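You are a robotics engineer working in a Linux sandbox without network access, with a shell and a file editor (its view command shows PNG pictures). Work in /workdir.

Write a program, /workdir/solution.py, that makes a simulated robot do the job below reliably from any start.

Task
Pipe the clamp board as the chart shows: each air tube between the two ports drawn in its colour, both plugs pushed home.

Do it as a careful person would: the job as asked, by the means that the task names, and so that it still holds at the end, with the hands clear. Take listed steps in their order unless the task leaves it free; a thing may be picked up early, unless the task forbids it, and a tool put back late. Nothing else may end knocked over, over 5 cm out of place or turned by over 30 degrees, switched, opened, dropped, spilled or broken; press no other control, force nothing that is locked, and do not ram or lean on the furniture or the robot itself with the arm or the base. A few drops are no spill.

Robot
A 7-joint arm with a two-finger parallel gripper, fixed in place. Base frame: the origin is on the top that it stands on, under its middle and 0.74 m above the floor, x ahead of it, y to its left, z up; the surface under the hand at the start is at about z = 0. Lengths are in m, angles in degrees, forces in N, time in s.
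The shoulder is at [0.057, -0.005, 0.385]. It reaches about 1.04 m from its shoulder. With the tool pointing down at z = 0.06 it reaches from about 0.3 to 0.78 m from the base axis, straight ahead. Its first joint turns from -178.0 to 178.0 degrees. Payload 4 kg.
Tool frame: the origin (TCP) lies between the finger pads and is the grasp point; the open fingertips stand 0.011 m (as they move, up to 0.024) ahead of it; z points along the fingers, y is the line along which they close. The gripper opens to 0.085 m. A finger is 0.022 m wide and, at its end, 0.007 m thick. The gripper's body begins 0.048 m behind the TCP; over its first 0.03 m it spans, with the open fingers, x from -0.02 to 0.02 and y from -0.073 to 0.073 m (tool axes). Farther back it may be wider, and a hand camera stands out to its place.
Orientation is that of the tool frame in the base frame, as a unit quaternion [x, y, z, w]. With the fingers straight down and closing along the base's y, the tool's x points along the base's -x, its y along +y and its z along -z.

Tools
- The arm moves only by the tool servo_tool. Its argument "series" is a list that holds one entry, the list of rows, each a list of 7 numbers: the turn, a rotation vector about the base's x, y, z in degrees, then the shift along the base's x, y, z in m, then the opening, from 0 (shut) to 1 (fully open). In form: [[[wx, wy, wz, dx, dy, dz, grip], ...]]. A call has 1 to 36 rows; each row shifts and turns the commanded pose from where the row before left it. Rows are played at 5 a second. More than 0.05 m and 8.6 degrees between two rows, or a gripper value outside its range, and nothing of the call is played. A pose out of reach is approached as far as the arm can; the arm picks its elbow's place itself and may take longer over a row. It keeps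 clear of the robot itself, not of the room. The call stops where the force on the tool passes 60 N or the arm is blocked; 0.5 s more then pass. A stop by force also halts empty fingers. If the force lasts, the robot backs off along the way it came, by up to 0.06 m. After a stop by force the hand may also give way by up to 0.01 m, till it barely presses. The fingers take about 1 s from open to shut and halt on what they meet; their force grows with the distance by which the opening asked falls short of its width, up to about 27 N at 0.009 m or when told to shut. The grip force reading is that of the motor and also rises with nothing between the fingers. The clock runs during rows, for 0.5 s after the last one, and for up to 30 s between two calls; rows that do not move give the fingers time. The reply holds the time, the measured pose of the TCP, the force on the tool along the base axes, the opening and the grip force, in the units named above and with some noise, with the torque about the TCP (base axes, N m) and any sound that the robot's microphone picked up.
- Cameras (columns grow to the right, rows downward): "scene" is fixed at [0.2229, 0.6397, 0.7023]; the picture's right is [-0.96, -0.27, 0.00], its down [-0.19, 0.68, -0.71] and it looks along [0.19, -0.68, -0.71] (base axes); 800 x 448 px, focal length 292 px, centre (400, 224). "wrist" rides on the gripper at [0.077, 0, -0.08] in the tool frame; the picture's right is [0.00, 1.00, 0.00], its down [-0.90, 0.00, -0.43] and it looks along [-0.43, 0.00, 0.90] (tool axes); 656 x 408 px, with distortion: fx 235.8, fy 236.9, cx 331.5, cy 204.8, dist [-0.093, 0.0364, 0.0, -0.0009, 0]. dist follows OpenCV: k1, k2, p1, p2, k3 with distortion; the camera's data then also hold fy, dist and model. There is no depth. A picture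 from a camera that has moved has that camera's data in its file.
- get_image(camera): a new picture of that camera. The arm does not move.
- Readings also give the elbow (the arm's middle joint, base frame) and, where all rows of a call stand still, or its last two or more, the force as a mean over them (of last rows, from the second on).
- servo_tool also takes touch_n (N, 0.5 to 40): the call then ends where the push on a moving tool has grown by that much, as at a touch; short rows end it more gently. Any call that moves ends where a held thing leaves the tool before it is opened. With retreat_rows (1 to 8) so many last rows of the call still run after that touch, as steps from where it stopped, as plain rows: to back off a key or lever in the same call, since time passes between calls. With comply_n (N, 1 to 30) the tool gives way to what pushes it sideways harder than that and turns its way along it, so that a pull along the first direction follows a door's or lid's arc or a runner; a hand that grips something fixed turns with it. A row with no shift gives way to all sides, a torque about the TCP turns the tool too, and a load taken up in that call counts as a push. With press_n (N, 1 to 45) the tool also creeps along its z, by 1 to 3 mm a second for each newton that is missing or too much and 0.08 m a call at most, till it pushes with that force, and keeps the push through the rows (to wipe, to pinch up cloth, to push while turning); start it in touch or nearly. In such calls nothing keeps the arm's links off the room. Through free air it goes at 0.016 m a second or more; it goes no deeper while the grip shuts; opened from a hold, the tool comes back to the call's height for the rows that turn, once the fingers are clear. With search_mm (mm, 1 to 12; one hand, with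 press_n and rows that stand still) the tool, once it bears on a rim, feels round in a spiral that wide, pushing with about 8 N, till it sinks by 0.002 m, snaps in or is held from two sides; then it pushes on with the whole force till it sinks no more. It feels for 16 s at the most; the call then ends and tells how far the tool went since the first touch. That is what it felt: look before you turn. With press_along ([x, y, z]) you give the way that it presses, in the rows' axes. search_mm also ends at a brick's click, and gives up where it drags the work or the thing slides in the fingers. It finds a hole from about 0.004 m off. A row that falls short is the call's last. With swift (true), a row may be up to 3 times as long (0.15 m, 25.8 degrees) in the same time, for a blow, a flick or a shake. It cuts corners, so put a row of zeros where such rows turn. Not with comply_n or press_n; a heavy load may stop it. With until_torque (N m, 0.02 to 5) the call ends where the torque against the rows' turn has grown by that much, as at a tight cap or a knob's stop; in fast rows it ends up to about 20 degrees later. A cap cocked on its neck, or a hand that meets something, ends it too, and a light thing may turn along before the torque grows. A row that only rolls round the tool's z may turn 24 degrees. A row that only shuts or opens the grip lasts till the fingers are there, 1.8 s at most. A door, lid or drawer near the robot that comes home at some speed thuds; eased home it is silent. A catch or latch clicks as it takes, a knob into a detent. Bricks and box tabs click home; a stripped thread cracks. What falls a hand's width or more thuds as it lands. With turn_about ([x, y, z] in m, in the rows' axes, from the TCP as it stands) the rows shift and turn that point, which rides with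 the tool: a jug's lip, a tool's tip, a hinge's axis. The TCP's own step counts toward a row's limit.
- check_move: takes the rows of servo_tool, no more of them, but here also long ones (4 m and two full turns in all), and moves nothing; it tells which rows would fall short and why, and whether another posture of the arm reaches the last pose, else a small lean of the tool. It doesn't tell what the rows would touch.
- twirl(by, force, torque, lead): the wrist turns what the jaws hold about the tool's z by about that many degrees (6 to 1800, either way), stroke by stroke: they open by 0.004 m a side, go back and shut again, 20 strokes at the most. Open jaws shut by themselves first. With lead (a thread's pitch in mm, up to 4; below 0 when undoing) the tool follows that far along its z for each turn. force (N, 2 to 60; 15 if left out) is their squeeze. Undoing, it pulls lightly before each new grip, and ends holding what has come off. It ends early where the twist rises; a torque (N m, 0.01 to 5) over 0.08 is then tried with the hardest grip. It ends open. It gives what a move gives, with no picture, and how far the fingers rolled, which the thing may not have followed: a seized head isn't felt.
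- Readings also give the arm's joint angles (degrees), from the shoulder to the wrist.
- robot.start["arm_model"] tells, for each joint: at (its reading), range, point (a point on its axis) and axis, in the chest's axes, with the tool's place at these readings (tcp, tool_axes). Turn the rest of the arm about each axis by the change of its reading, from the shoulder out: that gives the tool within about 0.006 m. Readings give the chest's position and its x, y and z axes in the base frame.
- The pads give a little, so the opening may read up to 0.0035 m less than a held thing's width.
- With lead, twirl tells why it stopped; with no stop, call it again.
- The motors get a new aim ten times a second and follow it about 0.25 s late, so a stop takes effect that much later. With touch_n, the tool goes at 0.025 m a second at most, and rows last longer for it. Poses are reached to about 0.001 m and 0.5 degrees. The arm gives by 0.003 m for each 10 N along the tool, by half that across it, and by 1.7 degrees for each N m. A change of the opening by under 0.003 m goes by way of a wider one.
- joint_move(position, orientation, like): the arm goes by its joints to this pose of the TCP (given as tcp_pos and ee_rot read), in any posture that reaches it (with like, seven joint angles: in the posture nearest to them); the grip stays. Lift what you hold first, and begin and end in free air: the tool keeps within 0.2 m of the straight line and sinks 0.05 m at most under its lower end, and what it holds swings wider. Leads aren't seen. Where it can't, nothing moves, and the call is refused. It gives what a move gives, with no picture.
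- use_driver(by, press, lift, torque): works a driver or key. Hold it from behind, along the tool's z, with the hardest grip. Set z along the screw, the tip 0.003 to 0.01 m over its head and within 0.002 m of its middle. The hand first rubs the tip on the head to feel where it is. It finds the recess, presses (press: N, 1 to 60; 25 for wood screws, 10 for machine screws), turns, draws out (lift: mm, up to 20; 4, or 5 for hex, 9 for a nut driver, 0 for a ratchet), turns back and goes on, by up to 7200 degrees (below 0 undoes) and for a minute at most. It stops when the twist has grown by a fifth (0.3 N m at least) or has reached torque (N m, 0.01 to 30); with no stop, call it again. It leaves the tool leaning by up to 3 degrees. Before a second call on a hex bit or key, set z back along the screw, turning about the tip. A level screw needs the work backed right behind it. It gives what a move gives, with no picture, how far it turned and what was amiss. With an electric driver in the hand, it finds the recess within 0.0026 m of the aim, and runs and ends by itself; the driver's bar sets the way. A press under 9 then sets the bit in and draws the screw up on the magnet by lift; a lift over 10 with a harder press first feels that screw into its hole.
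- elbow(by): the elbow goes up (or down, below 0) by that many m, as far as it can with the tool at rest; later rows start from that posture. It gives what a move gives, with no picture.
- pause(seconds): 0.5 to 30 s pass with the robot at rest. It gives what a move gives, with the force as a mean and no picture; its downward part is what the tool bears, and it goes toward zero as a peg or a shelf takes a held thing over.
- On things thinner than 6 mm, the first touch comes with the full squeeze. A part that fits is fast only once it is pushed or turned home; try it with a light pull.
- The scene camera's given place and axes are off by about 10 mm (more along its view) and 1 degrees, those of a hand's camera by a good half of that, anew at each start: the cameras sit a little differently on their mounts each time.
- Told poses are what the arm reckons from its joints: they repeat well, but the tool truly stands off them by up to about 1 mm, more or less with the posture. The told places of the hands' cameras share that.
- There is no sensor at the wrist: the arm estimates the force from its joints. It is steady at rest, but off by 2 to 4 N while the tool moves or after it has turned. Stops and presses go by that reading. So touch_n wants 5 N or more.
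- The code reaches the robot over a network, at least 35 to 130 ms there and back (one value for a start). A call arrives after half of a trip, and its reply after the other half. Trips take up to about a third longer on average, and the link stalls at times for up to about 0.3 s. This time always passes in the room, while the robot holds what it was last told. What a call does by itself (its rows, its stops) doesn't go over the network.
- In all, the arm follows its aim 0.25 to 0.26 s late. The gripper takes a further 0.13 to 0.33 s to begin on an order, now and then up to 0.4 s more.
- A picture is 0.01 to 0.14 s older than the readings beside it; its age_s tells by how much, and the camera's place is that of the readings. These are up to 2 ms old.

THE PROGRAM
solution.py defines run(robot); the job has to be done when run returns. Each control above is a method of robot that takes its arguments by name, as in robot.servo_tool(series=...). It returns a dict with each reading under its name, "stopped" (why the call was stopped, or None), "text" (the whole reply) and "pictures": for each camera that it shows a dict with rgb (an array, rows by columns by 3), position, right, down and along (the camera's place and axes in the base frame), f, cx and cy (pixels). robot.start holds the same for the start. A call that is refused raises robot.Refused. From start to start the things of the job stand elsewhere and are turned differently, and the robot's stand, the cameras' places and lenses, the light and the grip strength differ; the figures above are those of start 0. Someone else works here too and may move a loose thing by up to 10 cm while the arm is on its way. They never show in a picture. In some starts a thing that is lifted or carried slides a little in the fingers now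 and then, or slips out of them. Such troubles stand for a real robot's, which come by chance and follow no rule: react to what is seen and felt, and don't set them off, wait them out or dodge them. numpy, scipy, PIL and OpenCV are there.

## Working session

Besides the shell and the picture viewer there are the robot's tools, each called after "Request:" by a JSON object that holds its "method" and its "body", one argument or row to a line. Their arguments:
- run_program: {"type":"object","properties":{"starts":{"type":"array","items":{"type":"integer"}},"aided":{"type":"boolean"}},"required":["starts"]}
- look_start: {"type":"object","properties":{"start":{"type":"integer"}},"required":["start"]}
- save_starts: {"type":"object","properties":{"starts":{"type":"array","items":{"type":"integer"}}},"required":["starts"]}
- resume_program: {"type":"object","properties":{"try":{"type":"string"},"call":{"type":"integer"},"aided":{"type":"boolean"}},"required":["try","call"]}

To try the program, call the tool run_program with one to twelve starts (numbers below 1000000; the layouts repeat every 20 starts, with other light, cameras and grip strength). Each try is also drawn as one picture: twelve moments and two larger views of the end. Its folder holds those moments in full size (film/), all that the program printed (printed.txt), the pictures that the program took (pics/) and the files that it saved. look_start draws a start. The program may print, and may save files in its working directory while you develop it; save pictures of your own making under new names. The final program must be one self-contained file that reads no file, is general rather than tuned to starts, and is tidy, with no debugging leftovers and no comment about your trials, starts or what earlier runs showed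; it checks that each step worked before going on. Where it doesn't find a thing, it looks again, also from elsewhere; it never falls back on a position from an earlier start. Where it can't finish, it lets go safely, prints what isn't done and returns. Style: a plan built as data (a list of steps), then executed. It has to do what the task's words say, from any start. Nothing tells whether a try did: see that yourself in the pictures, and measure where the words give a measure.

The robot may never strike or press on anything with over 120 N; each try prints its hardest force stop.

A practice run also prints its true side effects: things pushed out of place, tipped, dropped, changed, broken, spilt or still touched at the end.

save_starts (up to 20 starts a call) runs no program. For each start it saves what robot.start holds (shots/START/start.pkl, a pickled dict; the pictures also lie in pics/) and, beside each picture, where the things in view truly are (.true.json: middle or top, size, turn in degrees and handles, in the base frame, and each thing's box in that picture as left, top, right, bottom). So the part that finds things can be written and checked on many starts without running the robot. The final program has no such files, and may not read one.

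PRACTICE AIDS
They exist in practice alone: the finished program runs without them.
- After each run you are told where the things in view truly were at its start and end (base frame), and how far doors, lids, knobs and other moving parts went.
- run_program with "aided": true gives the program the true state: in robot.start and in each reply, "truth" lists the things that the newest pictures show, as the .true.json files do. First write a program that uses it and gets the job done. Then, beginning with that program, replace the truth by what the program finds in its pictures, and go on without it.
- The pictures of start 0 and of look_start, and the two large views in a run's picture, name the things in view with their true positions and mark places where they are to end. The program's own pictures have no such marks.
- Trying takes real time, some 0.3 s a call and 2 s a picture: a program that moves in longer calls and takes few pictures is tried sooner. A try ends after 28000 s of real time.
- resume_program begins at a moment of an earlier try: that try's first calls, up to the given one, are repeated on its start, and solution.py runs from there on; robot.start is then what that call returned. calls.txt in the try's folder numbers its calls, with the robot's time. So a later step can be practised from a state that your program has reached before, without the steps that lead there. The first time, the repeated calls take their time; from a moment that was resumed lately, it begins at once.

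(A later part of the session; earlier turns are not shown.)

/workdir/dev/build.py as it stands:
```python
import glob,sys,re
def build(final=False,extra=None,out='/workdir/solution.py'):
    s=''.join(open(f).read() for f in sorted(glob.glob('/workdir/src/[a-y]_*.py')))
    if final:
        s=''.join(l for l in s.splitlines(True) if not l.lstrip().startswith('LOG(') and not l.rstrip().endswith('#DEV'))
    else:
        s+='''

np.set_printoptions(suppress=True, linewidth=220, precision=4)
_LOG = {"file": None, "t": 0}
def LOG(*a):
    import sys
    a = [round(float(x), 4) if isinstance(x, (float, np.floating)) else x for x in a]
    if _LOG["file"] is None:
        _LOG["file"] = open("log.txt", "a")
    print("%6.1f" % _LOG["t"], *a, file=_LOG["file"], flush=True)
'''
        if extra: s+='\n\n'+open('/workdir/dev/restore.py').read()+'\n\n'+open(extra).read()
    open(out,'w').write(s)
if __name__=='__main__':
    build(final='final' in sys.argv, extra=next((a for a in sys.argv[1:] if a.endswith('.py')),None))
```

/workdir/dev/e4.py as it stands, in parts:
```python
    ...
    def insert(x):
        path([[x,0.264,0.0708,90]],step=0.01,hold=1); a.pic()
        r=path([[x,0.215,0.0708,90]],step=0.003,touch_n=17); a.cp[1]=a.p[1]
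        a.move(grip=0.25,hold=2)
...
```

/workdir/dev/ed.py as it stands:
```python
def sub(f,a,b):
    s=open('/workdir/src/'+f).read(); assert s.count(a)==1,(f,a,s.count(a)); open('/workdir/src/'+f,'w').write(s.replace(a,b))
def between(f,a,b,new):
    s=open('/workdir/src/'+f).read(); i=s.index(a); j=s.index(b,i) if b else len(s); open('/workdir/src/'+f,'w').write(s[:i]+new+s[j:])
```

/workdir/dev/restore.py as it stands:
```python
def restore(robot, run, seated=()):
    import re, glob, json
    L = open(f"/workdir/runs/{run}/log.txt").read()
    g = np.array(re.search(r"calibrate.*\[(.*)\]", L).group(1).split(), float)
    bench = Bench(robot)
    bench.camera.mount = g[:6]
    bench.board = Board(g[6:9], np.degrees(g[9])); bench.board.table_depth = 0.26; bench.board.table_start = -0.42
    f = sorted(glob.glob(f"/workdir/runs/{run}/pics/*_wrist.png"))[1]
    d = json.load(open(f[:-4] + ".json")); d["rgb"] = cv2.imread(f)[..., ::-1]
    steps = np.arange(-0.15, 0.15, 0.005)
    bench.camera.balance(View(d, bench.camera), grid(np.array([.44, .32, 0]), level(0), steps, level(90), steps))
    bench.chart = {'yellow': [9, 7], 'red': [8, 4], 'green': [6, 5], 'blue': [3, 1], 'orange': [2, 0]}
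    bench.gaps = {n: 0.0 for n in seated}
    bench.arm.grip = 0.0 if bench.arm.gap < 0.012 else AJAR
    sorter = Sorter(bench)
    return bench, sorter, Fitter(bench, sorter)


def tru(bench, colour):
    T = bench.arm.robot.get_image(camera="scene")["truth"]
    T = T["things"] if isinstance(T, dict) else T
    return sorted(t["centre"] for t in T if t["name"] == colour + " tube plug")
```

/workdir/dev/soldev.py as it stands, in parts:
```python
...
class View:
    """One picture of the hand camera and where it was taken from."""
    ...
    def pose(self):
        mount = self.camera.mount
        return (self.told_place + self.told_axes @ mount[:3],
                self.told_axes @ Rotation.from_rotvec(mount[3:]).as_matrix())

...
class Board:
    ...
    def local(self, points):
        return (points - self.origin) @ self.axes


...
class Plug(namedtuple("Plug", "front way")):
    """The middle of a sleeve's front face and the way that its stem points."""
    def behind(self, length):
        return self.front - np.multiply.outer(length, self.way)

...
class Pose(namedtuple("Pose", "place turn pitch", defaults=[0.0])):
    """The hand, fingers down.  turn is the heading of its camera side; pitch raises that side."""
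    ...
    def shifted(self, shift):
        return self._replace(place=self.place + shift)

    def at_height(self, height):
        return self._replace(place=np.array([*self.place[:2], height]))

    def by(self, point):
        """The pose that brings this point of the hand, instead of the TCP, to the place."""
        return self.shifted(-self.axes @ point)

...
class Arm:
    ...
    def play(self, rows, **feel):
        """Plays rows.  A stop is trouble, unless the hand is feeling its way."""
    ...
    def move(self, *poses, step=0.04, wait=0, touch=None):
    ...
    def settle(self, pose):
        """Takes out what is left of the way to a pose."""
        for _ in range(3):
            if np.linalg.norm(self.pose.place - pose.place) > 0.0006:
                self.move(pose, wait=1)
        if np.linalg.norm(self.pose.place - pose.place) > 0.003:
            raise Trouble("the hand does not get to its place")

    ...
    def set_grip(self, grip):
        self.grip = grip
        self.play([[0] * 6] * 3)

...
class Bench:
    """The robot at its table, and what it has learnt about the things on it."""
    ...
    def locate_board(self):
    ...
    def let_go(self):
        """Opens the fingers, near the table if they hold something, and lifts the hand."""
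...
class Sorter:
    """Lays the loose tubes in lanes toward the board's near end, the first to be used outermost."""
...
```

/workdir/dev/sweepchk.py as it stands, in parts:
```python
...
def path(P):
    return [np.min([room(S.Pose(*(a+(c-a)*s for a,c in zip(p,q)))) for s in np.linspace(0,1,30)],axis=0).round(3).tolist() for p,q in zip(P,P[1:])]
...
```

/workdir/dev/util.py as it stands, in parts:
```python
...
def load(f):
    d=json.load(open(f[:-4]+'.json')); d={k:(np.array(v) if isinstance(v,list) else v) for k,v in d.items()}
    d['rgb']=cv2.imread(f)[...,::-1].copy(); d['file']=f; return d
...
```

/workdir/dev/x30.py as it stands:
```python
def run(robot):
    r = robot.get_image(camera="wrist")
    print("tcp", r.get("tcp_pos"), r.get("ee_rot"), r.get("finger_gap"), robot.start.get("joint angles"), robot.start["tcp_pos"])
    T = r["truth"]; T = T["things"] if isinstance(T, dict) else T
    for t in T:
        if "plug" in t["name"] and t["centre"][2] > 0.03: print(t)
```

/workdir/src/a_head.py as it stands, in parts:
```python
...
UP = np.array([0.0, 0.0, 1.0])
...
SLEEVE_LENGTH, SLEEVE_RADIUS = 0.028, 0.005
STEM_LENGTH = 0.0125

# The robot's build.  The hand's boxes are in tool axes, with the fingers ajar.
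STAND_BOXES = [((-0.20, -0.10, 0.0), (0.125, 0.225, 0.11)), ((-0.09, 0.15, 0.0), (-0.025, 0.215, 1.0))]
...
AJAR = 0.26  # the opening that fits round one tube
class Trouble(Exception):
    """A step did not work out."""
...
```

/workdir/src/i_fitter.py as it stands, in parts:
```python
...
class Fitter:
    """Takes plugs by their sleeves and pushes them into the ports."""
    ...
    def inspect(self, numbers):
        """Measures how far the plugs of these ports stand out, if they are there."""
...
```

Request:
{"method": "resume_program", "body": {
  "try": "039_start311",
  "call": 284,
  "aided": true
}}

```text
start 311: the program ran to its end; ended at 480 s after 1 calls; force stops 0; side effects: clamp red tube a is still touched; picture: runs/040_start311/film.png
truly, at the start (base frame, m): green air tube middle [0.645, 0.426, 0.004]; green tube plug middle [0.832, 0.429, 0.005], turned -85.0 degrees; green tube plug middle [0.458, 0.431, 0.005], turned 85.0 degrees; red air tube middle [0.184, 0.312, 0.004]; red tube plug middle [0.361, 0.252, 0.005], turned -105.0 degrees; red tube plug middle [0.009, 0.379, 0.005], turned 63.0 degrees; orange air tube middle [0.698, 0.299, 0.004]; orange tube plug middle [0.882, 0.264, 0.005], turned -96.0 degrees; orange tube plug middle [0.516, 0.343, 0.005], turned 73.0 degrees; yellow air tube middle [0.298, 0.245, 0.004]; yellow tube plug middle [0.483, 0.218, 0.005], turned -94.0 degrees; yellow tube plug middle [0.114, 0.281, 0.005], turned 75.0 degrees; blue air tube middle [0.695, 0.256, 0.004]; blue tube plug middle [0.879, 0.223, 0.005], turned -97.0 degrees; blue tube plug middle [0.513, 0.298, 0.005], turned 75.0 degrees
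truly, at the end (base frame, m): green air tube middle [0.164, 0.378, 0.004]; green tube plug middle [0.351, 0.367, 0.005], turned -98.0 degrees; green tube plug middle [-0.023, 0.375, 0.005], turned 95.0 degrees; red air tube middle [0.589, 0.385, 0.024]; red tube plug middle [0.69, 0.258, 0.052], turned -180.0 degrees; red tube plug middle [0.418, 0.426, 0.005], turned 90.0 degrees; orange air tube middle [0.11, 0.302, 0.004]; orange tube plug middle [0.297, 0.298, 0.005], turned -95.0 degrees; orange tube plug middle [-0.077, 0.299, 0.005], turned 94.0 degrees; yellow air tube middle [0.679, 0.335, 0.037]; yellow tube plug middle [0.73, 0.238, 0.05], turned 1.0 degrees; yellow tube plug middle [0.63, 0.238, 0.05], turned 0.0 degrees; blue air tube middle [0.127, 0.34, 0.004]; blue tube plug middle [0.314, 0.329, 0.005], turned -97.0 degrees; blue tube plug middle [-0.06, 0.342, 0.005], turned 93.0 degrees
tcp None None None [24.5, 71.9, 5.3, 43.6, -5.7, 64.7, 69.5] [0.6899, 0.2665, 0.0702]
{'name': 'red tube plug', 'centre': [0.69, 0.258, 0.052], 'size': [0.01, 0.01, 0.044], 'yaw': -180.0, 'tilt': 95, 'foot_top_z': [0.046, 0.059]}
{'name': 'yellow tube plug', 'centre': [0.73, 0.238, 0.05], 'size': [0.01, 0.01, 0.044], 'yaw': 1.0, 'tilt': 91, 'foot_top_z': [0.043, 0.057]}
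{'name': 'yellow tube plug', 'centre': [0.63, 0.238, 0.05], 'size': [0.01, 0.01, 0.044], 'yaw': 0.0, 'tilt': 91, 'foot_top_z': [0.043, 0.057]}
```

```bash
cd /workdir && cp final_v1.py solution.py; ls runs/040_start311/pics | tail -4; python3 - <<'E'
import cv2,glob
f=sorted(glob.glob('runs/040_start311/pics/*wrist.png'))[-1]
a=cv2.imread(f)[130:330,230:430]
b=cv2.imread(sorted(glob.glob('runs/039_start311/pics/3[0-2]*wrist.png'))[-1])[130:330,230:430]
import numpy as np
cv2.imwrite('v/h.png',cv2.resize(np.hstack([a,b]),None,fx=3.5,fy=3.5,interpolation=cv2.INTER_CUBIC))
E
grep -B12 -A12 " search " runs/033_start117/log.txt | cut -c1-200
```

```text
327_wrist.json
327_wrist.png
 930.2       at [0.2745 0.4242 0.1149] 170.2 0.1 F [-5.2, -5.8, -6.8] gap 0.0223    elbow [0.201, 0.26, 0.6839] J [63, 45, 0, 101, 0, 34, 107]
 931.2       at [0.2704 0.3978 0.1153] 170.2 -0.1 F [-7.1, -5.0, -5.6] gap 0.0223    elbow [0.2, 0.2502, 0.693] J [62, 43, 0, 106, 1, 32, 108]
 932.6       at [0.2696 0.3985 0.0535] 170.7 -2.0 F [-7.0, -6.8, -5.0] gap 0.0223    elbow [0.206, 0.2899, 0.6531] J [64, 50, 1, 107, 3, 22, 105]
 932.6 plug orange [0.0279 0.1664 0.0042] [ 0.9868 -0.1616 -0.0037] 0.0
 934.0       at [0.2705 0.3991 0.0366] 170.6 0.2 F [-5.7, -5.1, -4.4] gap 0.0223    elbow [0.2241, 0.2929, 0.6391] J [62, 53, 0, 106, 0, 22, 109]
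 935.2       at [0.2706 0.3984 0.0248] 170.6 -0.1 F [-1.2, -0.8, -1.4] gap 0.0223   {'touch_n': 12} elbow [0.2251, 0.3, 0.629] J [62, 54, 0, 105, 0, 21, 108]
 936.9       at [0.2706 0.3983 0.0248] 170.6 -0.1 F [-1.1, -0.4, -1.8] gap 0.0096    elbow [0.2251, 0.3, 0.629] J [62, 54, 0, 105, 0, 21, 108]
 943.0       at [0.4094 0.2803 0.0959] 90.3 0.0 F [1.6, 2.8, 2.0] gap 0.0096    elbow [0.2619, 0.226, 0.677] J [49, 46, 16, 107, -23, 31, 72]
 944.4       at [0.4094 0.2655 0.0702] 89.8 0.1 F [0.8, 3.1, 4.2] gap 0.0096    elbow [0.278, 0.2271, 0.664] J [47, 48, 15, 109, -26, 26, 76]
 946.2       at [0.4106 0.2601 0.0708] 90.0 0.2 F [1.9, 2.3, -2.4] gap 0.0096 stopped in row 5: the force on the tool changed by as much as was asked; the commanded pos  {'touch_n': 15} elbow [0.283, 
 946.2 depth -0.0009
 950.9       at [0.4095 0.25   0.0687] 90.2 2.1 F [0.4, 1.7, -2.6] gap 0.0096 stopped in row 3: it sank and bears again, or is held from two sides; the commanded pose i  {'search_mm': 5} elbow [0.296,
 950.9 search 0.0092 10.6, 111.9, -25.9, 21.8, 79.8]
elbow: [0.296, 0.202, 0.6689]
joints allow a turn about the tool's z of: [290.0, -180.0]
the tool went since the first touch: [-0.0005, -0.0098, -0.0019]
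chest position: [0.0002, 0.0, 0.3848]
chest axes: [[1.0, 0.0, 0.0], [0.0, 1.0, 0.0], [0.0, 0.0, 1.0]]
stopped in row 3: it sank and bears again, or is held from two sides; the commanded pose is now the measured one
 952.8       at [0.4095 0.2451 0.0689] 90.3 2.6 F [1.1, 1.2, 1.1] gap 0.0096 stopped in row 7: the force on the tool changed by as much as was asked; the commanded pos snap {'touch_n': 17} elbow [0.30
 954.4       at [0.4094 0.245  0.069 ] 90.4 2.8 F [2.5, -0.4, -0.3] gap 0.0096 stopped in row 5: the force on the tool changed by as much as was asked; the commanded pos  {'touch_n': 17} elbow [0.3021
 954.4 depth 0.0142 end
 956.9       at [0.4099 0.2445 0.0679] 90.5 2.1 F [-0.5, -0.3, -0.8] gap 0.0223    elbow [0.2999, 0.1949, 0.67] J [40, 47, 10, 112, -25, 22, 80]
 958.2       at [0.4093 0.2441 0.12  ] 90.5 2.3 F [-0.2, -0.4, -0.1] gap 0.0223    elbow [0.2661, 0.181, 0.7041] J [42, 40, 13, 112, -22, 29, 77]
 959.2       at [0.41   0.2455 0.1233] 89.8 1.0 F [0.1, -0.7, -0.7] gap 0.0223    elbow [0.259, 0.1879, 0.704] J [44, 40, 15, 111, -21, 30, 75]
```

View /workdir/v/h.png

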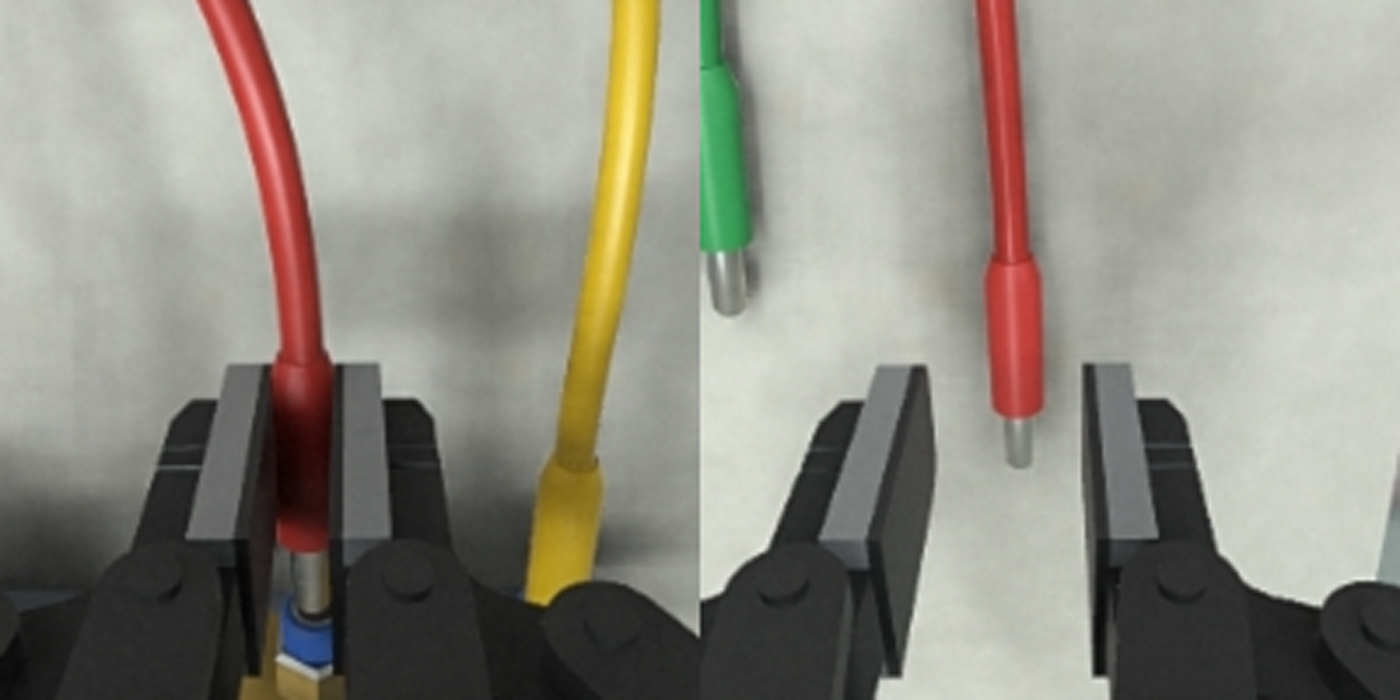

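```bash
cd /workdir && grep -h "went since the first touch" runs/0{16,20,26,30,33,36}_*/log.txt; python3 - <<'E'
import glob,re,numpy as np
R={}
for f in glob.glob('runs/0[23][0-9]_*/log.txt'):
    if f[5:8] not in('020','026','030','033','036'): continue
    L=open(f).read().splitlines()
    cur=None
    for i,l in enumerate(L):
        if 'PLUG IN' in l: cur=l.split()[-1]
        if "{'touch_n': 15}" in l and cur and ' at [' in L[i-1]:
            p0=np.array(re.search(r'at \[(.*?)\]',L[i-1]).group(1).split(),float)
            for k in range(i,min(i+40,len(L))):
                if L[k].endswith(' end'):
                    m=re.search(r'at \[(.*?)\] (\S+) (\S+) F \[(.*?)\]',L[k-1])
                    if m: R.setdefault(cur,[]).append([*(np.array(m.group(1).split(),float)-p0)*1000,float(m.group(3)),*eval(m.group(4))])
                    break
np.set_printoptions(precision=2,suppress=True,linewidth=200)
for k in sorted(R): a=np.array(R[k]); print(k,len(a),a.mean(0),a.std(0))
for run,x in (('038_start301',.73),):
    import json
    F=sorted(glob.glob(f'runs/{run}/pics/*_wrist.json'))[1:]
    L=open(f'runs/{run}/calls.txt').read().splitlines()
    G=[i for i,l in enumerate(L) if 'get_image' in l]
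    for n,f in enumerate(F):
        p=json.load(open(f))['position']
        if abs(p[0]-x)<0.008 and abs(p[2]-0.205)<0.012 and abs(p[1]-0.325)<0.02: print(' | '.join(L[G[n-1]:G[n]+1]).replace(' s servo_tool',''));
E
python3 dev/build.py dev/x30.py
```

```text
the tool went since the first touch: [0.0019, -0.0093, -0.0026]
the tool went since the first touch: [0.0, -0.0079, -0.0028]
the tool went since the first touch: [-0.0001, -0.0086, -0.0036]
the tool went since the first touch: [0.0007, -0.0091, -0.002]
the tool went since the first touch: [-0.0006, -0.0076, -0.0025]
the tool went since the first touch: [0.0021, -0.009, -0.0028]
the tool went since the first touch: [0.0024, -0.0091, -0.002]
the tool went since the first touch: [-0.0003, -0.0085, -0.0037]
the tool went since the first touch: [-0.0029, -0.0093, -0.0003]
the tool went since the first touch: [0.0007, -0.0091, 0.0003]
the tool went since the first touch: [0.0001, -0.0089, -0.0027]
the tool went since the first touch: [0.0001, -0.0093, -0.0021]
the tool went since the first touch: [0.0001, -0.0093, -0.002]
the tool went since the first touch: [-0.001, -0.0095, -0.0014]
the tool went since the first touch: [0.0005, -0.0087, -0.003]
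the tool went since the first touch: [-0.0013, -0.0092, -0.0037]
the tool went since the first touch: [0.001, -0.0093, -0.0023]
the tool went since the first touch: [-0.001, -0.0092, -0.0029]
the tool went since the first touch: [-0.0005, -0.0098, -0.0019]
the tool went since the first touch: [0.0002, -0.0093, -0.0028]
0 10 [ -0.02 -19.73   0.21   0.96   0.01   0.55  -0.29] [0.46 0.77 0.95 0.56 1.43 1.03 1.27]
1 10 [  0.07 -19.71  -0.3    1.13  -0.01   1.08  -1.54] [0.56 0.36 0.42 0.65 1.04 1.11 1.06]
2 10 [ -0.04 -19.65  -0.32   0.72   0.83   0.87  -1.28] [0.7  0.57 0.82 0.72 1.21 1.13 0.98]
3 10 [ -0.2  -19.3   -0.42   0.5    0.81   1.33  -0.38] [0.54 0.49 0.48 0.14 0.98 0.7  1.59]
4 10 [ -0.14 -19.86  -0.23   0.81   0.93   1.71  -0.89] [0.57 0.7  0.41 0.62 1.35 1.07 0.62]
5 10 [ -0.05 -19.97   0.21   0.93   1.42   1.3   -0.94] [0.42 0.54 0.34 0.61 0.96 0.94 1.19]
6 10 [ -0.48 -19.33  -0.28   0.7    0.77   1.35  -0.4 ] [0.81 0.4  0.52 0.39 0.73 0.95 1.23]
7 10 [ -0.42 -19.55  -0.05   1.13   1.06   1.55  -1.69] [0.45 0.82 0.42 0.76 1.07 0.79 1.  ]
8 10 [  0.03 -19.09  -0.01   0.69   0.43   1.34  -1.35] [0.61 0.52 0.54 0.39 1.18 1.2  1.02]
9 10 [ -0.21 -19.83   0.07   1.32   0.63   1.3   -0.53] [0.44 0.81 0.36 0.72 1.06 0.81 1.2 ]
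269 440.3 s get_image | 270 441.8 | 271 442.8 | 272 443.8 | 273 445.0 | 274 446.7 | 275 454.5 | 276 455.7 | 277 456.6 | 278 457.6 | 279 459.2 | 280 460.4 | 281 465.8 | 282 467.8 | 283 469.7 | 284 472.5 | 285 474.3 | 286 475.4 | 287 476.4 | 288 477.4 | 289 477.4 s get_image
329 538.6 s get_image | 330 540.1 | 331 541.2 | 332 543.0 | 333 550.0 | 334 551.2 | 335 552.1 | 336 553.1 | 337 554.7 | 338 555.9 | 339 558.0 | 340 559.2 | 341 561.1 | 342 562.7 | 343 563.8 | 344 564.8 | 345 565.8 | 346 565.8 s get_image
```

Request:
{"method": "resume_program", "body": {
  "try": "039_start315",
  "call": 324,
  "aided": true
}}

```text
start 315: the program ran to its end; ended at 540 s after 1 calls; force stops 0; side effects: clamp yellow tube b is still touched; picture: runs/041_start315/film.png
truly, at the start (base frame, m): green air tube middle [0.787, 0.335, 0.004]; green tube plug middle [0.968, 0.29, 0.005], turned 43.0 degrees; green tube plug middle [0.611, 0.397, 0.005], turned -80.0 degrees; red air tube middle [0.166, 0.385, 0.004]; red tube plug middle [0.348, 0.428, 0.005], turned -66.0 degrees; red tube plug middle [-0.018, 0.352, 0.005], turned 95.0 degrees; orange air tube middle [0.619, 0.328, 0.006]; orange tube plug middle [0.794, 0.39, 0.006], turned 132.0 degrees; orange tube plug middle [0.436, 0.298, 0.005], turned -84.0 degrees; yellow air tube middle [0.253, 0.376, 0.004]; yellow tube plug middle [0.437, 0.409, 0.005], turned -64.0 degrees; yellow tube plug middle [0.069, 0.34, 0.005], turned 101.0 degrees; blue air tube middle [0.719, 0.204, 0.004]; blue tube plug middle [0.866, 0.09, 0.005], turned -134.0 degrees; blue tube plug middle [0.553, 0.286, 0.005], turned 72.0 degrees
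truly, at the end (base frame, m): green air tube middle [0.165, 0.382, 0.004]; green tube plug middle [0.352, 0.386, 0.005], turned 172.0 degrees; green tube plug middle [-0.023, 0.385, 0.006], turned -145.0 degrees; red air tube middle [0.199, 0.415, 0.004]; red tube plug middle [0.386, 0.408, 0.005], turned -96.0 degrees; red tube plug middle [0.012, 0.412, 0.005], turned 95.0 degrees; orange air tube middle [0.098, 0.303, 0.004]; orange tube plug middle [0.285, 0.31, 0.006], turned -89.0 degrees; orange tube plug middle [-0.089, 0.293, 0.006], turned 94.0 degrees; yellow air tube middle [0.685, 0.344, 0.034]; yellow tube plug middle [0.73, 0.238, 0.05], turned 0.0 degrees; yellow tube plug middle [0.63, 0.257, 0.051], turned -32.0 degrees; blue air tube middle [0.132, 0.345, 0.005]; blue tube plug middle [0.318, 0.341, 0.005], turned -94.0 degrees; blue tube plug middle [-0.055, 0.337, 0.005], turned 90.0 degrees
tcp None None None [19.0, 65.2, -13.4, 62.3, 15.1, 54.3, 56.2] [0.6303, 0.2659, 0.0702]
{'name': 'yellow tube plug', 'centre': [0.73, 0.238, 0.05], 'size': [0.01, 0.01, 0.044], 'yaw': 0.0, 'tilt': 90, 'foot_top_z': [0.045, 0.056]}
{'name': 'yellow tube plug', 'centre': [0.63, 0.257, 0.051], 'size': [0.01, 0.01, 0.044], 'yaw': -32.0, 'tilt': 101, 'foot_top_z': [0.041, 0.061]}
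```

Request:
{"method": "resume_program", "body": {
  "try": "039_start313",
  "call": 298,
  "aided": true
}}

```text
start 313: the program ran to its end; ended at 480 s after 1 calls; force stops 0; side effects: clamp red tube a is still touched; picture: runs/042_start313/film.png
truly, at the start (base frame, m): green air tube middle [0.647, 0.429, 0.004]; green tube plug middle [0.461, 0.445, 0.005], turned 81.0 degrees; red air tube middle [0.183, 0.344, 0.004]; red tube plug middle [0.362, 0.397, 0.005], turned -71.0 degrees; red tube plug middle [0.001, 0.3, 0.005], turned 98.0 degrees; orange air tube middle [0.707, 0.247, 0.004]; orange tube plug middle [0.521, 0.266, 0.005], turned 80.0 degrees; yellow air tube middle [0.305, 0.317, 0.004]; yellow tube plug middle [0.485, 0.367, 0.005], turned -70.0 degrees; yellow tube plug middle [0.123, 0.275, 0.005], turned 99.0 degrees; blue air tube middle [0.65, 0.332, 0.004]; blue tube plug middle [0.463, 0.337, 0.005], turned 87.0 degrees
truly, at the end (base frame, m): green air tube middle [0.162, 0.378, 0.004]; green tube plug middle [0.348, 0.368, 0.005], turned -98.0 degrees; green tube plug middle [-0.026, 0.378, 0.005], turned 94.0 degrees; red air tube middle [0.588, 0.383, 0.02]; red tube plug middle [0.69, 0.257, 0.051], turned -83.0 degrees; red tube plug middle [0.416, 0.428, 0.005], turned 91.0 degrees; orange air tube middle [0.102, 0.301, 0.004]; orange tube plug middle [0.289, 0.298, 0.005], turned -95.0 degrees; orange tube plug middle [-0.085, 0.294, 0.005], turned 96.0 degrees; yellow air tube middle [0.68, 0.335, 0.035]; yellow tube plug middle [0.73, 0.238, 0.05], turned 1.0 degrees; yellow tube plug middle [0.63, 0.238, 0.05], turned -1.0 degrees; blue air tube middle [0.131, 0.342, 0.004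]; blue tube plug middle [0.318, 0.342, 0.006], turned -90.0 degrees; blue tube plug middle [-0.057, 0.346, 0.006], turned 88.0 degrees
tcp None None None [26.2, 72.4, 10.4, 42.9, -10.5, 65.7, 71.2] [0.6906, 0.2662, 0.0696]
{'name': 'red tube plug', 'centre': [0.69, 0.257, 0.051], 'size': [0.01, 0.01, 0.044], 'yaw': -83.0, 'tilt': 95, 'foot_top_z': [0.045, 0.058]}
{'name': 'yellow tube plug', 'centre': [0.73, 0.238, 0.05], 'size': [0.01, 0.01, 0.044], 'yaw': 1.0, 'tilt': 91, 'foot_top_z': [0.043, 0.057]}
{'name': 'yellow tube plug', 'centre': [0.63, 0.238, 0.05], 'size': [0.01, 0.01, 0.044], 'yaw': -1.0, 'tilt': 91, 'foot_top_z': [0.042, 0.057]}
```

```bash
cd /workdir && cp final_v1.py solution.py && cp -r src src_v1 && cat dev/ed.py && sed -n 20,60p src/i_fitter.py && sed -n 122,166p src/i_fitter.py && grep -n "0.0175" src/*.py; sed -n 1,40p dev/util.py
```

```text
def sub(f,a,b):
    s=open('/workdir/src/'+f).read(); assert s.count(a)==1,(f,a,s.count(a)); open('/workdir/src/'+f,'w').write(s.replace(a,b))
def between(f,a,b,new):
    s=open('/workdir/src/'+f).read(); i=s.index(a); j=s.index(b,i) if b else len(s); open('/workdir/src/'+f,'w').write(s[:i]+new+s[j:])

    def plug_in(self, colour, number):
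        """Brings a free plug of the tube to the port, unless one sits there, pushes it home and looks at it."""
        bench, board, arm = self.bench, self.board, self.arm
        u = PORT_SPACING[number]
        LOG("PLUG IN", colour, number)
        arm.grip = AJAR
        if number in bench.gaps:
            self.inspect([number])
        if number in bench.gaps:
            plug, path = Plug(board.ports[number] + bench.gaps[number] * board.out, -board.out), []
        elif bench.ports_used(colour):
            plug, path = self.second_plug(colour), [bench.facing_board(u, 0.06, 0.1)]
        else:
            plug = self.first_plug(colour)
            path = [bench.facing_board(u - 0.04 * share, 0.05 + 0.05 * share, 0.095, 75 * share)
                    for share in np.linspace(1, 0, 16)]
        held = self.take(plug)
        trail = [arm.pose.shifted(0.002 * UP), arm.pose.at_height(0.1), *path]
        if path:
            arm.move(*trail, step=0.02)
            if not self.enter(number, held):
                arm.move(*trail[::-1], step=0.02)
                raise Trouble("the plug did not find the bore")
        self.push_home()
        LOG("depth", self.depth(number, held), "end")
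        arm.set_grip(AJAR)
        bench.let_go()
        self.inspect([number])
        if not self.is_home(number):
            raise Trouble("the plug is not home")

    def hand_on(self, plug):
        pose = Pose(plug.behind(0.0175), wrap(heading(-plug.way), self.board.angle + 80),
                    -np.degrees(np.arcsin(plug.way[2])))
        return pose.by([0, 0, FINGER_LENGTH - SLEEVE_RADIUS])

    def can_take(self, tube, plug):
        pose = self.hand_on(plug)
        return (room_for(pose, self.board) > 0.004 and finger_room(pose, self.bench.around(tube)) > 0.005
                and self.board.local(plug.front)[1] < self.board.table_depth - 0.008)
        height = board.local(plug.behind(0.0175))[2]
        if height < SLEEVE_RADIUS + 0.002:
            plug = plug.changed(np.array([0, 0, SLEEVE_RADIUS - height, 0, 0]))
        return plug

    def take(self, plug):
        """Grips a plug by its sleeve and gives its pose in tool axes."""
        arm, flat = self.arm, np.array([1, 0, 1])
        self.bench.grip_at(self.hand_on(plug), 0.008)
        return Plug((plug.front - arm.pose.place) @ arm.axes * flat, unit(plug.way @ arm.axes * flat))

    def at_depth(self, number, held, depth):
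        """The pose that has the held plug's tip so deep in a port."""
        pose = Pose(self.board.ports[number] - depth * self.board.out, self.board.angle + 90)
        return pose.by(held.behind(-STEM_LENGTH))

    def depth(self, number, held):
        return (self.at_depth(number, held, 0).place - self.arm.pose.place) @ self.board.out

    def enter(self, number, held):
        """Sets the held plug's tip into a bore, feeling round for it if need be; tells whether it went in."""
        arm, before = self.arm, self.at_depth(number, held, -0.006)
        arm.move(before, step=0.015, wait=1)
        arm.settle(before)
        arm.push(self.at_depth(number, held, 0.008), 15)
        LOG("depth", self.depth(number, held))
        if self.depth(number, held) < 0.002:
            arm.play([[0] * 6] * 3, press_n=10, press_along=(-self.board.out).tolist(), search_mm=5)
            LOG("search", self.depth(number, held))
        if self.depth(number, held) < 0.002:
            arm.move(self.at_depth(number, held, -0.02), step=0.005)
            return False
        return True

    def push_home(self):
        """Pushes twice, to snap the plug in and to set it against its stop; harder if no snap was heard."""
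        def push(force):
            return self.arm.push(self.arm.pose.shifted(-0.0014 * force * self.board.out), force)

        if "snap" not in push(17) + push(17):
            LOG("nosnap")
            push(25)

    def inspect(self, numbers):
        """Measures how far the plugs of these ports stand out, if they are there."""
src/i_fitter.py:53:        pose = Pose(plug.behind(0.0175), wrap(heading(-plug.way), self.board.angle + 80),
src/i_fitter.py:122:        height = board.local(plug.behind(0.0175))[2]
src/i_fitter.py:168:        view = bench.look_from(bench.facing_board(PORT_SPACING[numbers].mean(), 0.0175, 0.125))
import json,glob,os,sys,numpy as np,cv2,pickle
sys.path.insert(0,'/workdir/dev'); sys.path.insert(0,'/workdir')
from mont import mont
np.set_printoptions(suppress=True,linewidth=200,precision=4)
def load(f):
    d=json.load(open(f[:-4]+'.json')); d={k:(np.array(v) if isinstance(v,list) else v) for k,v in d.items()}
    d['rgb']=cv2.imread(f)[...,::-1].copy(); d['file']=f; return d
def pics(run,cam='wrist'):
    return [load(f) for f in sorted(glob.glob(f'/workdir/runs/{run}/pics/*_{cam}.png'))]
def truth(s): return json.load(open(f'/workdir/shots/{s%20}/pics/000_scene.true.json'))['things']
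S7=[1,2,4,5,9,11,12,14,15,17]
def sol():
    import build,importlib
    build.build(out='/workdir/dev/soldev.py')
    import soldev; soldev._LOG['file']=sys.stdout
    return soldev
COL={'red':(0,0,255),'orange':(0,140,255),'yellow':(0,220,220),'green':(0,160,0),'blue':(255,60,0)}
def draw(v,tubes,k=1):
    im=cv2.resize(np.clip(v.rgb,0,255).astype('u1')[...,::-1],None,fx=k,fy=k,interpolation=cv2.INTER_CUBIC)
    for t in tubes.values():
        uv=((v.project(t.points)+.5)*k-.5)
        cv2.polylines(im,[np.rint(uv*16).astype('i4')],False,(0,0,0),1,cv2.LINE_AA,4)
        for e in uv[[0,-1]]: cv2.circle(im,tuple(np.rint(e).astype(int).tolist()),5,COL[t.colour],1)
    return im
def surveys(run,lo=0,hi=9999,which=None,cols=4,scale=0.75):
    P=[p for p in pics(run) if abs(p['position'][2]-0.32)<0.01 and lo<=int(p['file'].split('/')[-1].split('_')[0])<=hi and (which is None or (p['position'][0]>0.45)==which)]
    mont([p['rgb'][:300,:,::-1] for p in P],cols=cols,scale=scale,labels=[p['file'].split('/')[-1].split('_')[0] for p in P])
```

```bash
cd /workdir && python3 - <<'E'
import sys; sys.path.insert(0,'dev')
from ed import *
sub('a_head.py',"STEM_LENGTH = 0.0125\n","STEM_LENGTH = 0.0125\nHOLD = 0.0175  # from a sleeve's front to where it is gripped\n")
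sub('i_fitter.py','''        trail = [arm.pose.shifted(0.002 * UP), arm.pose.at_height(0.1), *path]
        if path:
            arm.move(*trail, step=0.02)
            if not self.enter(number, held):
                arm.move(*trail[::-1], step=0.02)
                raise Trouble("the plug did not find the bore")
        self.push_home()
''','''        if path:
            self.bring_in(number, held, [arm.pose.shifted(0.002 * UP), arm.pose.at_height(0.1), *path])
        else:
            self.push_home()
''')
sub('i_fitter.py','Pose(plug.behind(0.0175)','Pose(plug.behind(HOLD)')
sub('i_fitter.py','local(plug.behind(0.0175))','local(plug.behind(HOLD))')
sub('i_fitter.py','.mean(), 0.0175,','.mean(), HOLD,')
between('i_fitter.py','    def at_depth','    def inspect','''    def bring_in(self, number, held, trail):
        """Carries the held plug to a port and pushes it home; one that does not latch is carried back."""
        arm = self.arm
        arm.move(*trail, step=0.02)
        if self.enter(number, held) and self.push_home():
            return
        LOG("nosnap")
        if not arm.move(arm.pose.shifted(0.03 * self.board.out), step=0.003, touch=8)["stopped"]:
            arm.move(*trail[::-1], step=0.02)
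            raise Trouble("the plug did not find the bore")

    def at_depth(self, number, held, tilt, depth):
        """The pose that has the held plug so deep in a port, if it has tipped up in the fingers by that tilt."""
        place = self.board.ports[number] + (HOLD + STEM_LENGTH - depth) * self.board.out
        return Pose(place, self.board.angle + 90, tilt - np.degrees(np.arcsin(held.way[2]))).by(held.behind(HOLD))

    def depth(self, number, held):
        hold = self.arm.pose.place + self.arm.axes @ held.behind(HOLD)
        return HOLD + STEM_LENGTH - (hold - self.board.ports[number]) @ self.board.out

    def enter(self, number, held):
        """Sets the held plug's tip into a bore; tells whether it went in.

        A plug can tip up in the fingers, so several tilts are tried before the hand feels round.
        """
        arm = self.arm
        for tilt in (1, 6, 11, 3):
            before = self.at_depth(number, held, tilt, -0.006)
            arm.move(before, step=0.015, wait=1)
            arm.settle(before)
            LOG("TRUE", tilt, _LOG.get("truth", lambda: "")())
            arm.push(self.at_depth(number, held, tilt, 0.008), 15)
            LOG("depth", self.depth(number, held), "tilt", tilt)
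            if self.depth(number, held) > 0.002:
                return True
        arm.play([[0] * 6] * 3, press_n=10, press_along=(-self.board.out).tolist(), search_mm=5)
        LOG("search", self.depth(number, held))
        return self.depth(number, held) > 0.002

    def push_home(self):
        """Snaps the plug in and sets it against its stop, harder if need be; tells whether the snap was heard."""
        def push(force):
            return self.arm.push(self.arm.pose.shifted(-0.0014 * force * self.board.out), force)

        return "snap" in push(17) + push(17) or "snap" in push(25)

''')
E
cat >> dev/restore.py <<'E'


def restore2(robot, run, seated=()):
    import glob, json
    F = iter(sorted(glob.glob(f"/workdir/runs/{run}/pics/*_wrist.png"))[1:])
    bench = Bench(robot); arm = bench.arm
    def look():
        f = next(F); d = json.load(open(f[:-4] + ".json")); d["rgb"] = cv2.imread(f)[..., ::-1]
        return View(d, bench.camera)
    bench.camera.look = look
    bench.arm = type("A", (), dict(pose=arm.pose, move=lambda *a, **k: 0, swing_to=lambda *a: 0))()
    bench.locate_board()
    del bench.camera.look
    bench.arm = arm
    bench.chart = {'yellow': [9, 7], 'red': [8, 4], 'green': [6, 5], 'blue': [3, 1], 'orange': [2, 0]}
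    bench.gaps = {n: 0.0 for n in seated}
    arm.grip = 0.0 if arm.gap < 0.012 else AJAR
    sorter = Sorter(bench)
    return bench, sorter, Fitter(bench, sorter)


def held_truth(robot):
    def get():
        T = robot.get_image(camera="wrist")["truth"]; T = T["things"] if isinstance(T, dict) else T
        return [(t["centre"], t.get("tilt"), t.get("foot_top_z")) for t in T if "plug" in t["name"] and t["centre"][2] > 0.04 and 0.245 < t["centre"][1] < 0.27]
    _LOG["truth"] = get
E
cat > dev/x31.py <<'E'
def run(robot):
    held_truth(robot)
    p = robot.start["tcp_pos"]
    name, number = ("039_start315", 7) if p[0] < .65 else ("038_start301", 9) if p[0] > .71 else ("039_start311", 8) if robot.start["joint angles"][0] < 25.3 else ("039_start313", 8)
    bench, sorter, fitter = restore2(robot, name); board, arm = bench.board, bench.arm
    tip = board.ports[number] + 0.006 * board.out
    way = np.array([-1., 0, 0])
    held = Plug(((tip - arm.pose.place) @ Pose(0, board.angle + 90).axes) * [1, 0, 1] - STEM_LENGTH * way, way)
    print(name, held)
    fitter.bring_in(number, held, [arm.pose])
    arm.set_grip(AJAR); bench.let_go(); fitter.inspect([number]); print(bench.gaps)
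E
python3 dev/build.py dev/x31.py
```

```text
(no output)
```

Request:
{"method": "resume_program", "body": {
  "try": "039_start315",
  "call": 324,
  "aided": true
}}

```text
start 315: the program ran to its end; ended at 567 s after 23 calls; force stops 0; side effects: none; picture: runs/043_start315/film.png
truly, at the start (base frame, m): green air tube middle [0.787, 0.335, 0.004]; green tube plug middle [0.968, 0.29, 0.005], turned 43.0 degrees; green tube plug middle [0.611, 0.397, 0.005], turned -80.0 degrees; red air tube middle [0.166, 0.385, 0.004]; red tube plug middle [0.348, 0.428, 0.005], turned -66.0 degrees; red tube plug middle [-0.018, 0.352, 0.005], turned 95.0 degrees; orange air tube middle [0.619, 0.328, 0.006]; orange tube plug middle [0.794, 0.39, 0.006], turned 132.0 degrees; orange tube plug middle [0.436, 0.298, 0.005], turned -84.0 degrees; yellow air tube middle [0.253, 0.376, 0.004]; yellow tube plug middle [0.437, 0.409, 0.005], turned -64.0 degrees; yellow tube plug middle [0.069, 0.34, 0.005], turned 101.0 degrees; blue air tube middle [0.719, 0.204, 0.004]; blue tube plug middle [0.866, 0.09, 0.005], turned -134.0 degrees; blue tube plug middle [0.553, 0.286, 0.005], turned 72.0 degrees
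truly, at the end (base frame, m): green air tube middle [0.165, 0.382, 0.004]; green tube plug middle [0.352, 0.386, 0.005], turned 172.0 degrees; green tube plug middle [-0.023, 0.385, 0.006], turned -145.0 degrees; red air tube middle [0.199, 0.415, 0.004]; red tube plug middle [0.386, 0.408, 0.005], turned -96.0 degrees; red tube plug middle [0.012, 0.412, 0.005], turned 95.0 degrees; orange air tube middle [0.098, 0.303, 0.004]; orange tube plug middle [0.285, 0.31, 0.006], turned -89.0 degrees; orange tube plug middle [-0.089, 0.293, 0.006], turned 94.0 degrees; yellow air tube middle [0.68, 0.336, 0.041]; yellow tube plug middle [0.73, 0.238, 0.05], turned 1.0 degrees; yellow tube plug middle [0.63, 0.238, 0.05], turned -5.0 degrees; blue air tube middle [0.132, 0.345, 0.005]; blue tube plug middle [0.318, 0.341, 0.005], turned -94.0 degrees; blue tube plug middle [-0.055, 0.337, 0.005], turned 90.0 degrees
039_start315 Plug(front=array([-0.0173, -0.    ,  0.0196]), way=array([-1.,  0.,  0.]))
{7: np.float64(-0.0008278416533177746)}
```

Request:
{"method": "resume_program", "body": {
  "try": "039_start313",
  "call": 298,
  "aided": true
}}

```text
start 313: the program ran to its end; ended at 502 s after 19 calls; force stops 0; side effects: none; picture: runs/044_start313/film.png
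truly, at the start (base frame, m): green air tube middle [0.647, 0.429, 0.004]; green tube plug middle [0.461, 0.445, 0.005], turned 81.0 degrees; red air tube middle [0.183, 0.344, 0.004]; red tube plug middle [0.362, 0.397, 0.005], turned -71.0 degrees; red tube plug middle [0.001, 0.3, 0.005], turned 98.0 degrees; orange air tube middle [0.707, 0.247, 0.004]; orange tube plug middle [0.521, 0.266, 0.005], turned 80.0 degrees; yellow air tube middle [0.305, 0.317, 0.004]; yellow tube plug middle [0.485, 0.367, 0.005], turned -70.0 degrees; yellow tube plug middle [0.123, 0.275, 0.005], turned 99.0 degrees; blue air tube middle [0.65, 0.332, 0.004]; blue tube plug middle [0.463, 0.337, 0.005], turned 87.0 degrees
truly, at the end (base frame, m): green air tube middle [0.162, 0.378, 0.004]; green tube plug middle [0.348, 0.368, 0.005], turned -98.0 degrees; green tube plug middle [-0.026, 0.378, 0.005], turned 94.0 degrees; red air tube middle [0.589, 0.373, 0.025]; red tube plug middle [0.69, 0.24, 0.05], turned 93.0 degrees; red tube plug middle [0.422, 0.434, 0.005], turned 85.0 degrees; orange air tube middle [0.102, 0.301, 0.004]; orange tube plug middle [0.289, 0.298, 0.005], turned -95.0 degrees; orange tube plug middle [-0.085, 0.294, 0.005], turned 96.0 degrees; yellow air tube middle [0.68, 0.335, 0.036]; yellow tube plug middle [0.73, 0.238, 0.05], turned 1.0 degrees; yellow tube plug middle [0.63, 0.238, 0.05], turned 0.0 degrees; blue air tube middle [0.131, 0.342, 0.004]; blue tube plug middle [0.318, 0.342, 0.006], turned -90.0 degrees; blue tube plug middle [-0.057, 0.346, 0.006], turned 88.0 degrees
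039_start313 Plug(front=array([-0.0175, -0.    ,  0.0187]), way=array([-1.,  0.,  0.]))
{8: np.float64(-0.0003354575809268671)}
```

Request:
{"method": "resume_program", "body": {
  "try": "039_start311",
  "call": 284,
  "aided": true
}}

```text
start 311: the program ran to its end; ended at 502 s after 18 calls; force stops 0; side effects: none; picture: runs/045_start311/film.png
truly, at the start (base frame, m): green air tube middle [0.645, 0.426, 0.004]; green tube plug middle [0.832, 0.429, 0.005], turned -85.0 degrees; green tube plug middle [0.458, 0.431, 0.005], turned 85.0 degrees; red air tube middle [0.184, 0.312, 0.004]; red tube plug middle [0.361, 0.252, 0.005], turned -105.0 degrees; red tube plug middle [0.009, 0.379, 0.005], turned 63.0 degrees; orange air tube middle [0.698, 0.299, 0.004]; orange tube plug middle [0.882, 0.264, 0.005], turned -96.0 degrees; orange tube plug middle [0.516, 0.343, 0.005], turned 73.0 degrees; yellow air tube middle [0.298, 0.245, 0.004]; yellow tube plug middle [0.483, 0.218, 0.005], turned -94.0 degrees; yellow tube plug middle [0.114, 0.281, 0.005], turned 75.0 degrees; blue air tube middle [0.695, 0.256, 0.004]; blue tube plug middle [0.879, 0.223, 0.005], turned -97.0 degrees; blue tube plug middle [0.513, 0.298, 0.005], turned 75.0 degrees
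truly, at the end (base frame, m): green air tube middle [0.164, 0.378, 0.004]; green tube plug middle [0.351, 0.367, 0.005], turned -98.0 degrees; green tube plug middle [-0.023, 0.375, 0.005], turned 95.0 degrees; red air tube middle [0.591, 0.372, 0.028]; red tube plug middle [0.69, 0.238, 0.05], turned -179.0 degrees; red tube plug middle [0.423, 0.431, 0.005], turned 83.0 degrees; orange air tube middle [0.11, 0.302, 0.004]; orange tube plug middle [0.297, 0.298, 0.005], turned -95.0 degrees; orange tube plug middle [-0.077, 0.299, 0.005], turned 94.0 degrees; yellow air tube middle [0.68, 0.335, 0.039]; yellow tube plug middle [0.73, 0.238, 0.05], turned 1.0 degrees; yellow tube plug middle [0.63, 0.238, 0.05], turned 0.0 degrees; blue air tube middle [0.127, 0.34, 0.004]; blue tube plug middle [0.314, 0.329, 0.005], turned -97.0 degrees; blue tube plug middle [-0.06, 0.342, 0.005], turned 93.0 degrees
039_start311 Plug(front=array([-0.0184, -0.    ,  0.0191]), way=array([-1.,  0.,  0.]))
{8: np.float64(-0.0014156778675499255)}
```

Request:
{"method": "resume_program", "body": {
  "try": "038_start301",
  "call": 278,
  "aided": true
}}

```text
start 301: the program ran to its end; ended at 482 s after 19 calls; force stops 0; side effects: none; picture: runs/046_start301/film.png
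truly, at the start (base frame, m): green air tube middle [0.75, 0.393, 0.004]; green tube plug middle [0.937, 0.403, 0.005], turned -83.0 degrees; green tube plug middle [0.563, 0.392, 0.005], turned 87.0 degrees; red air tube middle [0.179, 0.367, 0.004]; red tube plug middle [0.358, 0.423, 0.005], turned -69.0 degrees; red tube plug middle [-0.002, 0.319, 0.005], turned 99.0 degrees; orange air tube middle [0.648, 0.367, 0.004]; orange tube plug middle [0.834, 0.346, 0.005], turned -92.0 degrees; orange tube plug middle [0.463, 0.396, 0.005], turned 77.0 degrees; yellow air tube middle [0.266, 0.283, 0.004]; yellow tube plug middle [0.452, 0.308, 0.005], turned -78.0 degrees; yellow tube plug middle [0.08, 0.267, 0.005], turned 91.0 degrees; blue air tube middle [0.67, 0.277, 0.004]; blue tube plug middle [0.857, 0.289, 0.005], turned -83.0 degrees; blue tube plug middle [0.483, 0.274, 0.005], turned 89.0 degrees
truly, at the end (base frame, m): green air tube middle [0.17, 0.378, 0.004]; green tube plug middle [0.357, 0.376, 0.005], turned 92.0 degrees; green tube plug middle [-0.017, 0.381, 0.005], turned -94.0 degrees; red air tube middle [0.095, 0.416, 0.004]; red tube plug middle [0.282, 0.405, 0.006], turned -95.0 degrees; red tube plug middle [-0.092, 0.427, 0.006], turned 88.0 degrees; orange air tube middle [0.1, 0.302, 0.004]; orange tube plug middle [0.287, 0.306, 0.005], turned -92.0 degrees; orange tube plug middle [-0.087, 0.293, 0.005], turned 95.0 degrees; yellow air tube middle [0.635, 0.378, 0.026]; yellow tube plug middle [0.73, 0.242, 0.05], turned -179.0 degrees; yellow tube plug middle [0.469, 0.442, 0.005], turned 80.0 degrees; blue air tube middle [0.131, 0.34, 0.004]; blue tube plug middle [0.319, 0.341, 0.005], turned 94.0 degrees; blue tube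 plug middle [-0.056, 0.344, 0.005], turned -95.0 degrees
038_start301 Plug(front=array([-0.0173, -0.    ,  0.0194]), way=array([-1.,  0.,  0.]))
{9: np.float64(0.0013000659983867936)}
```

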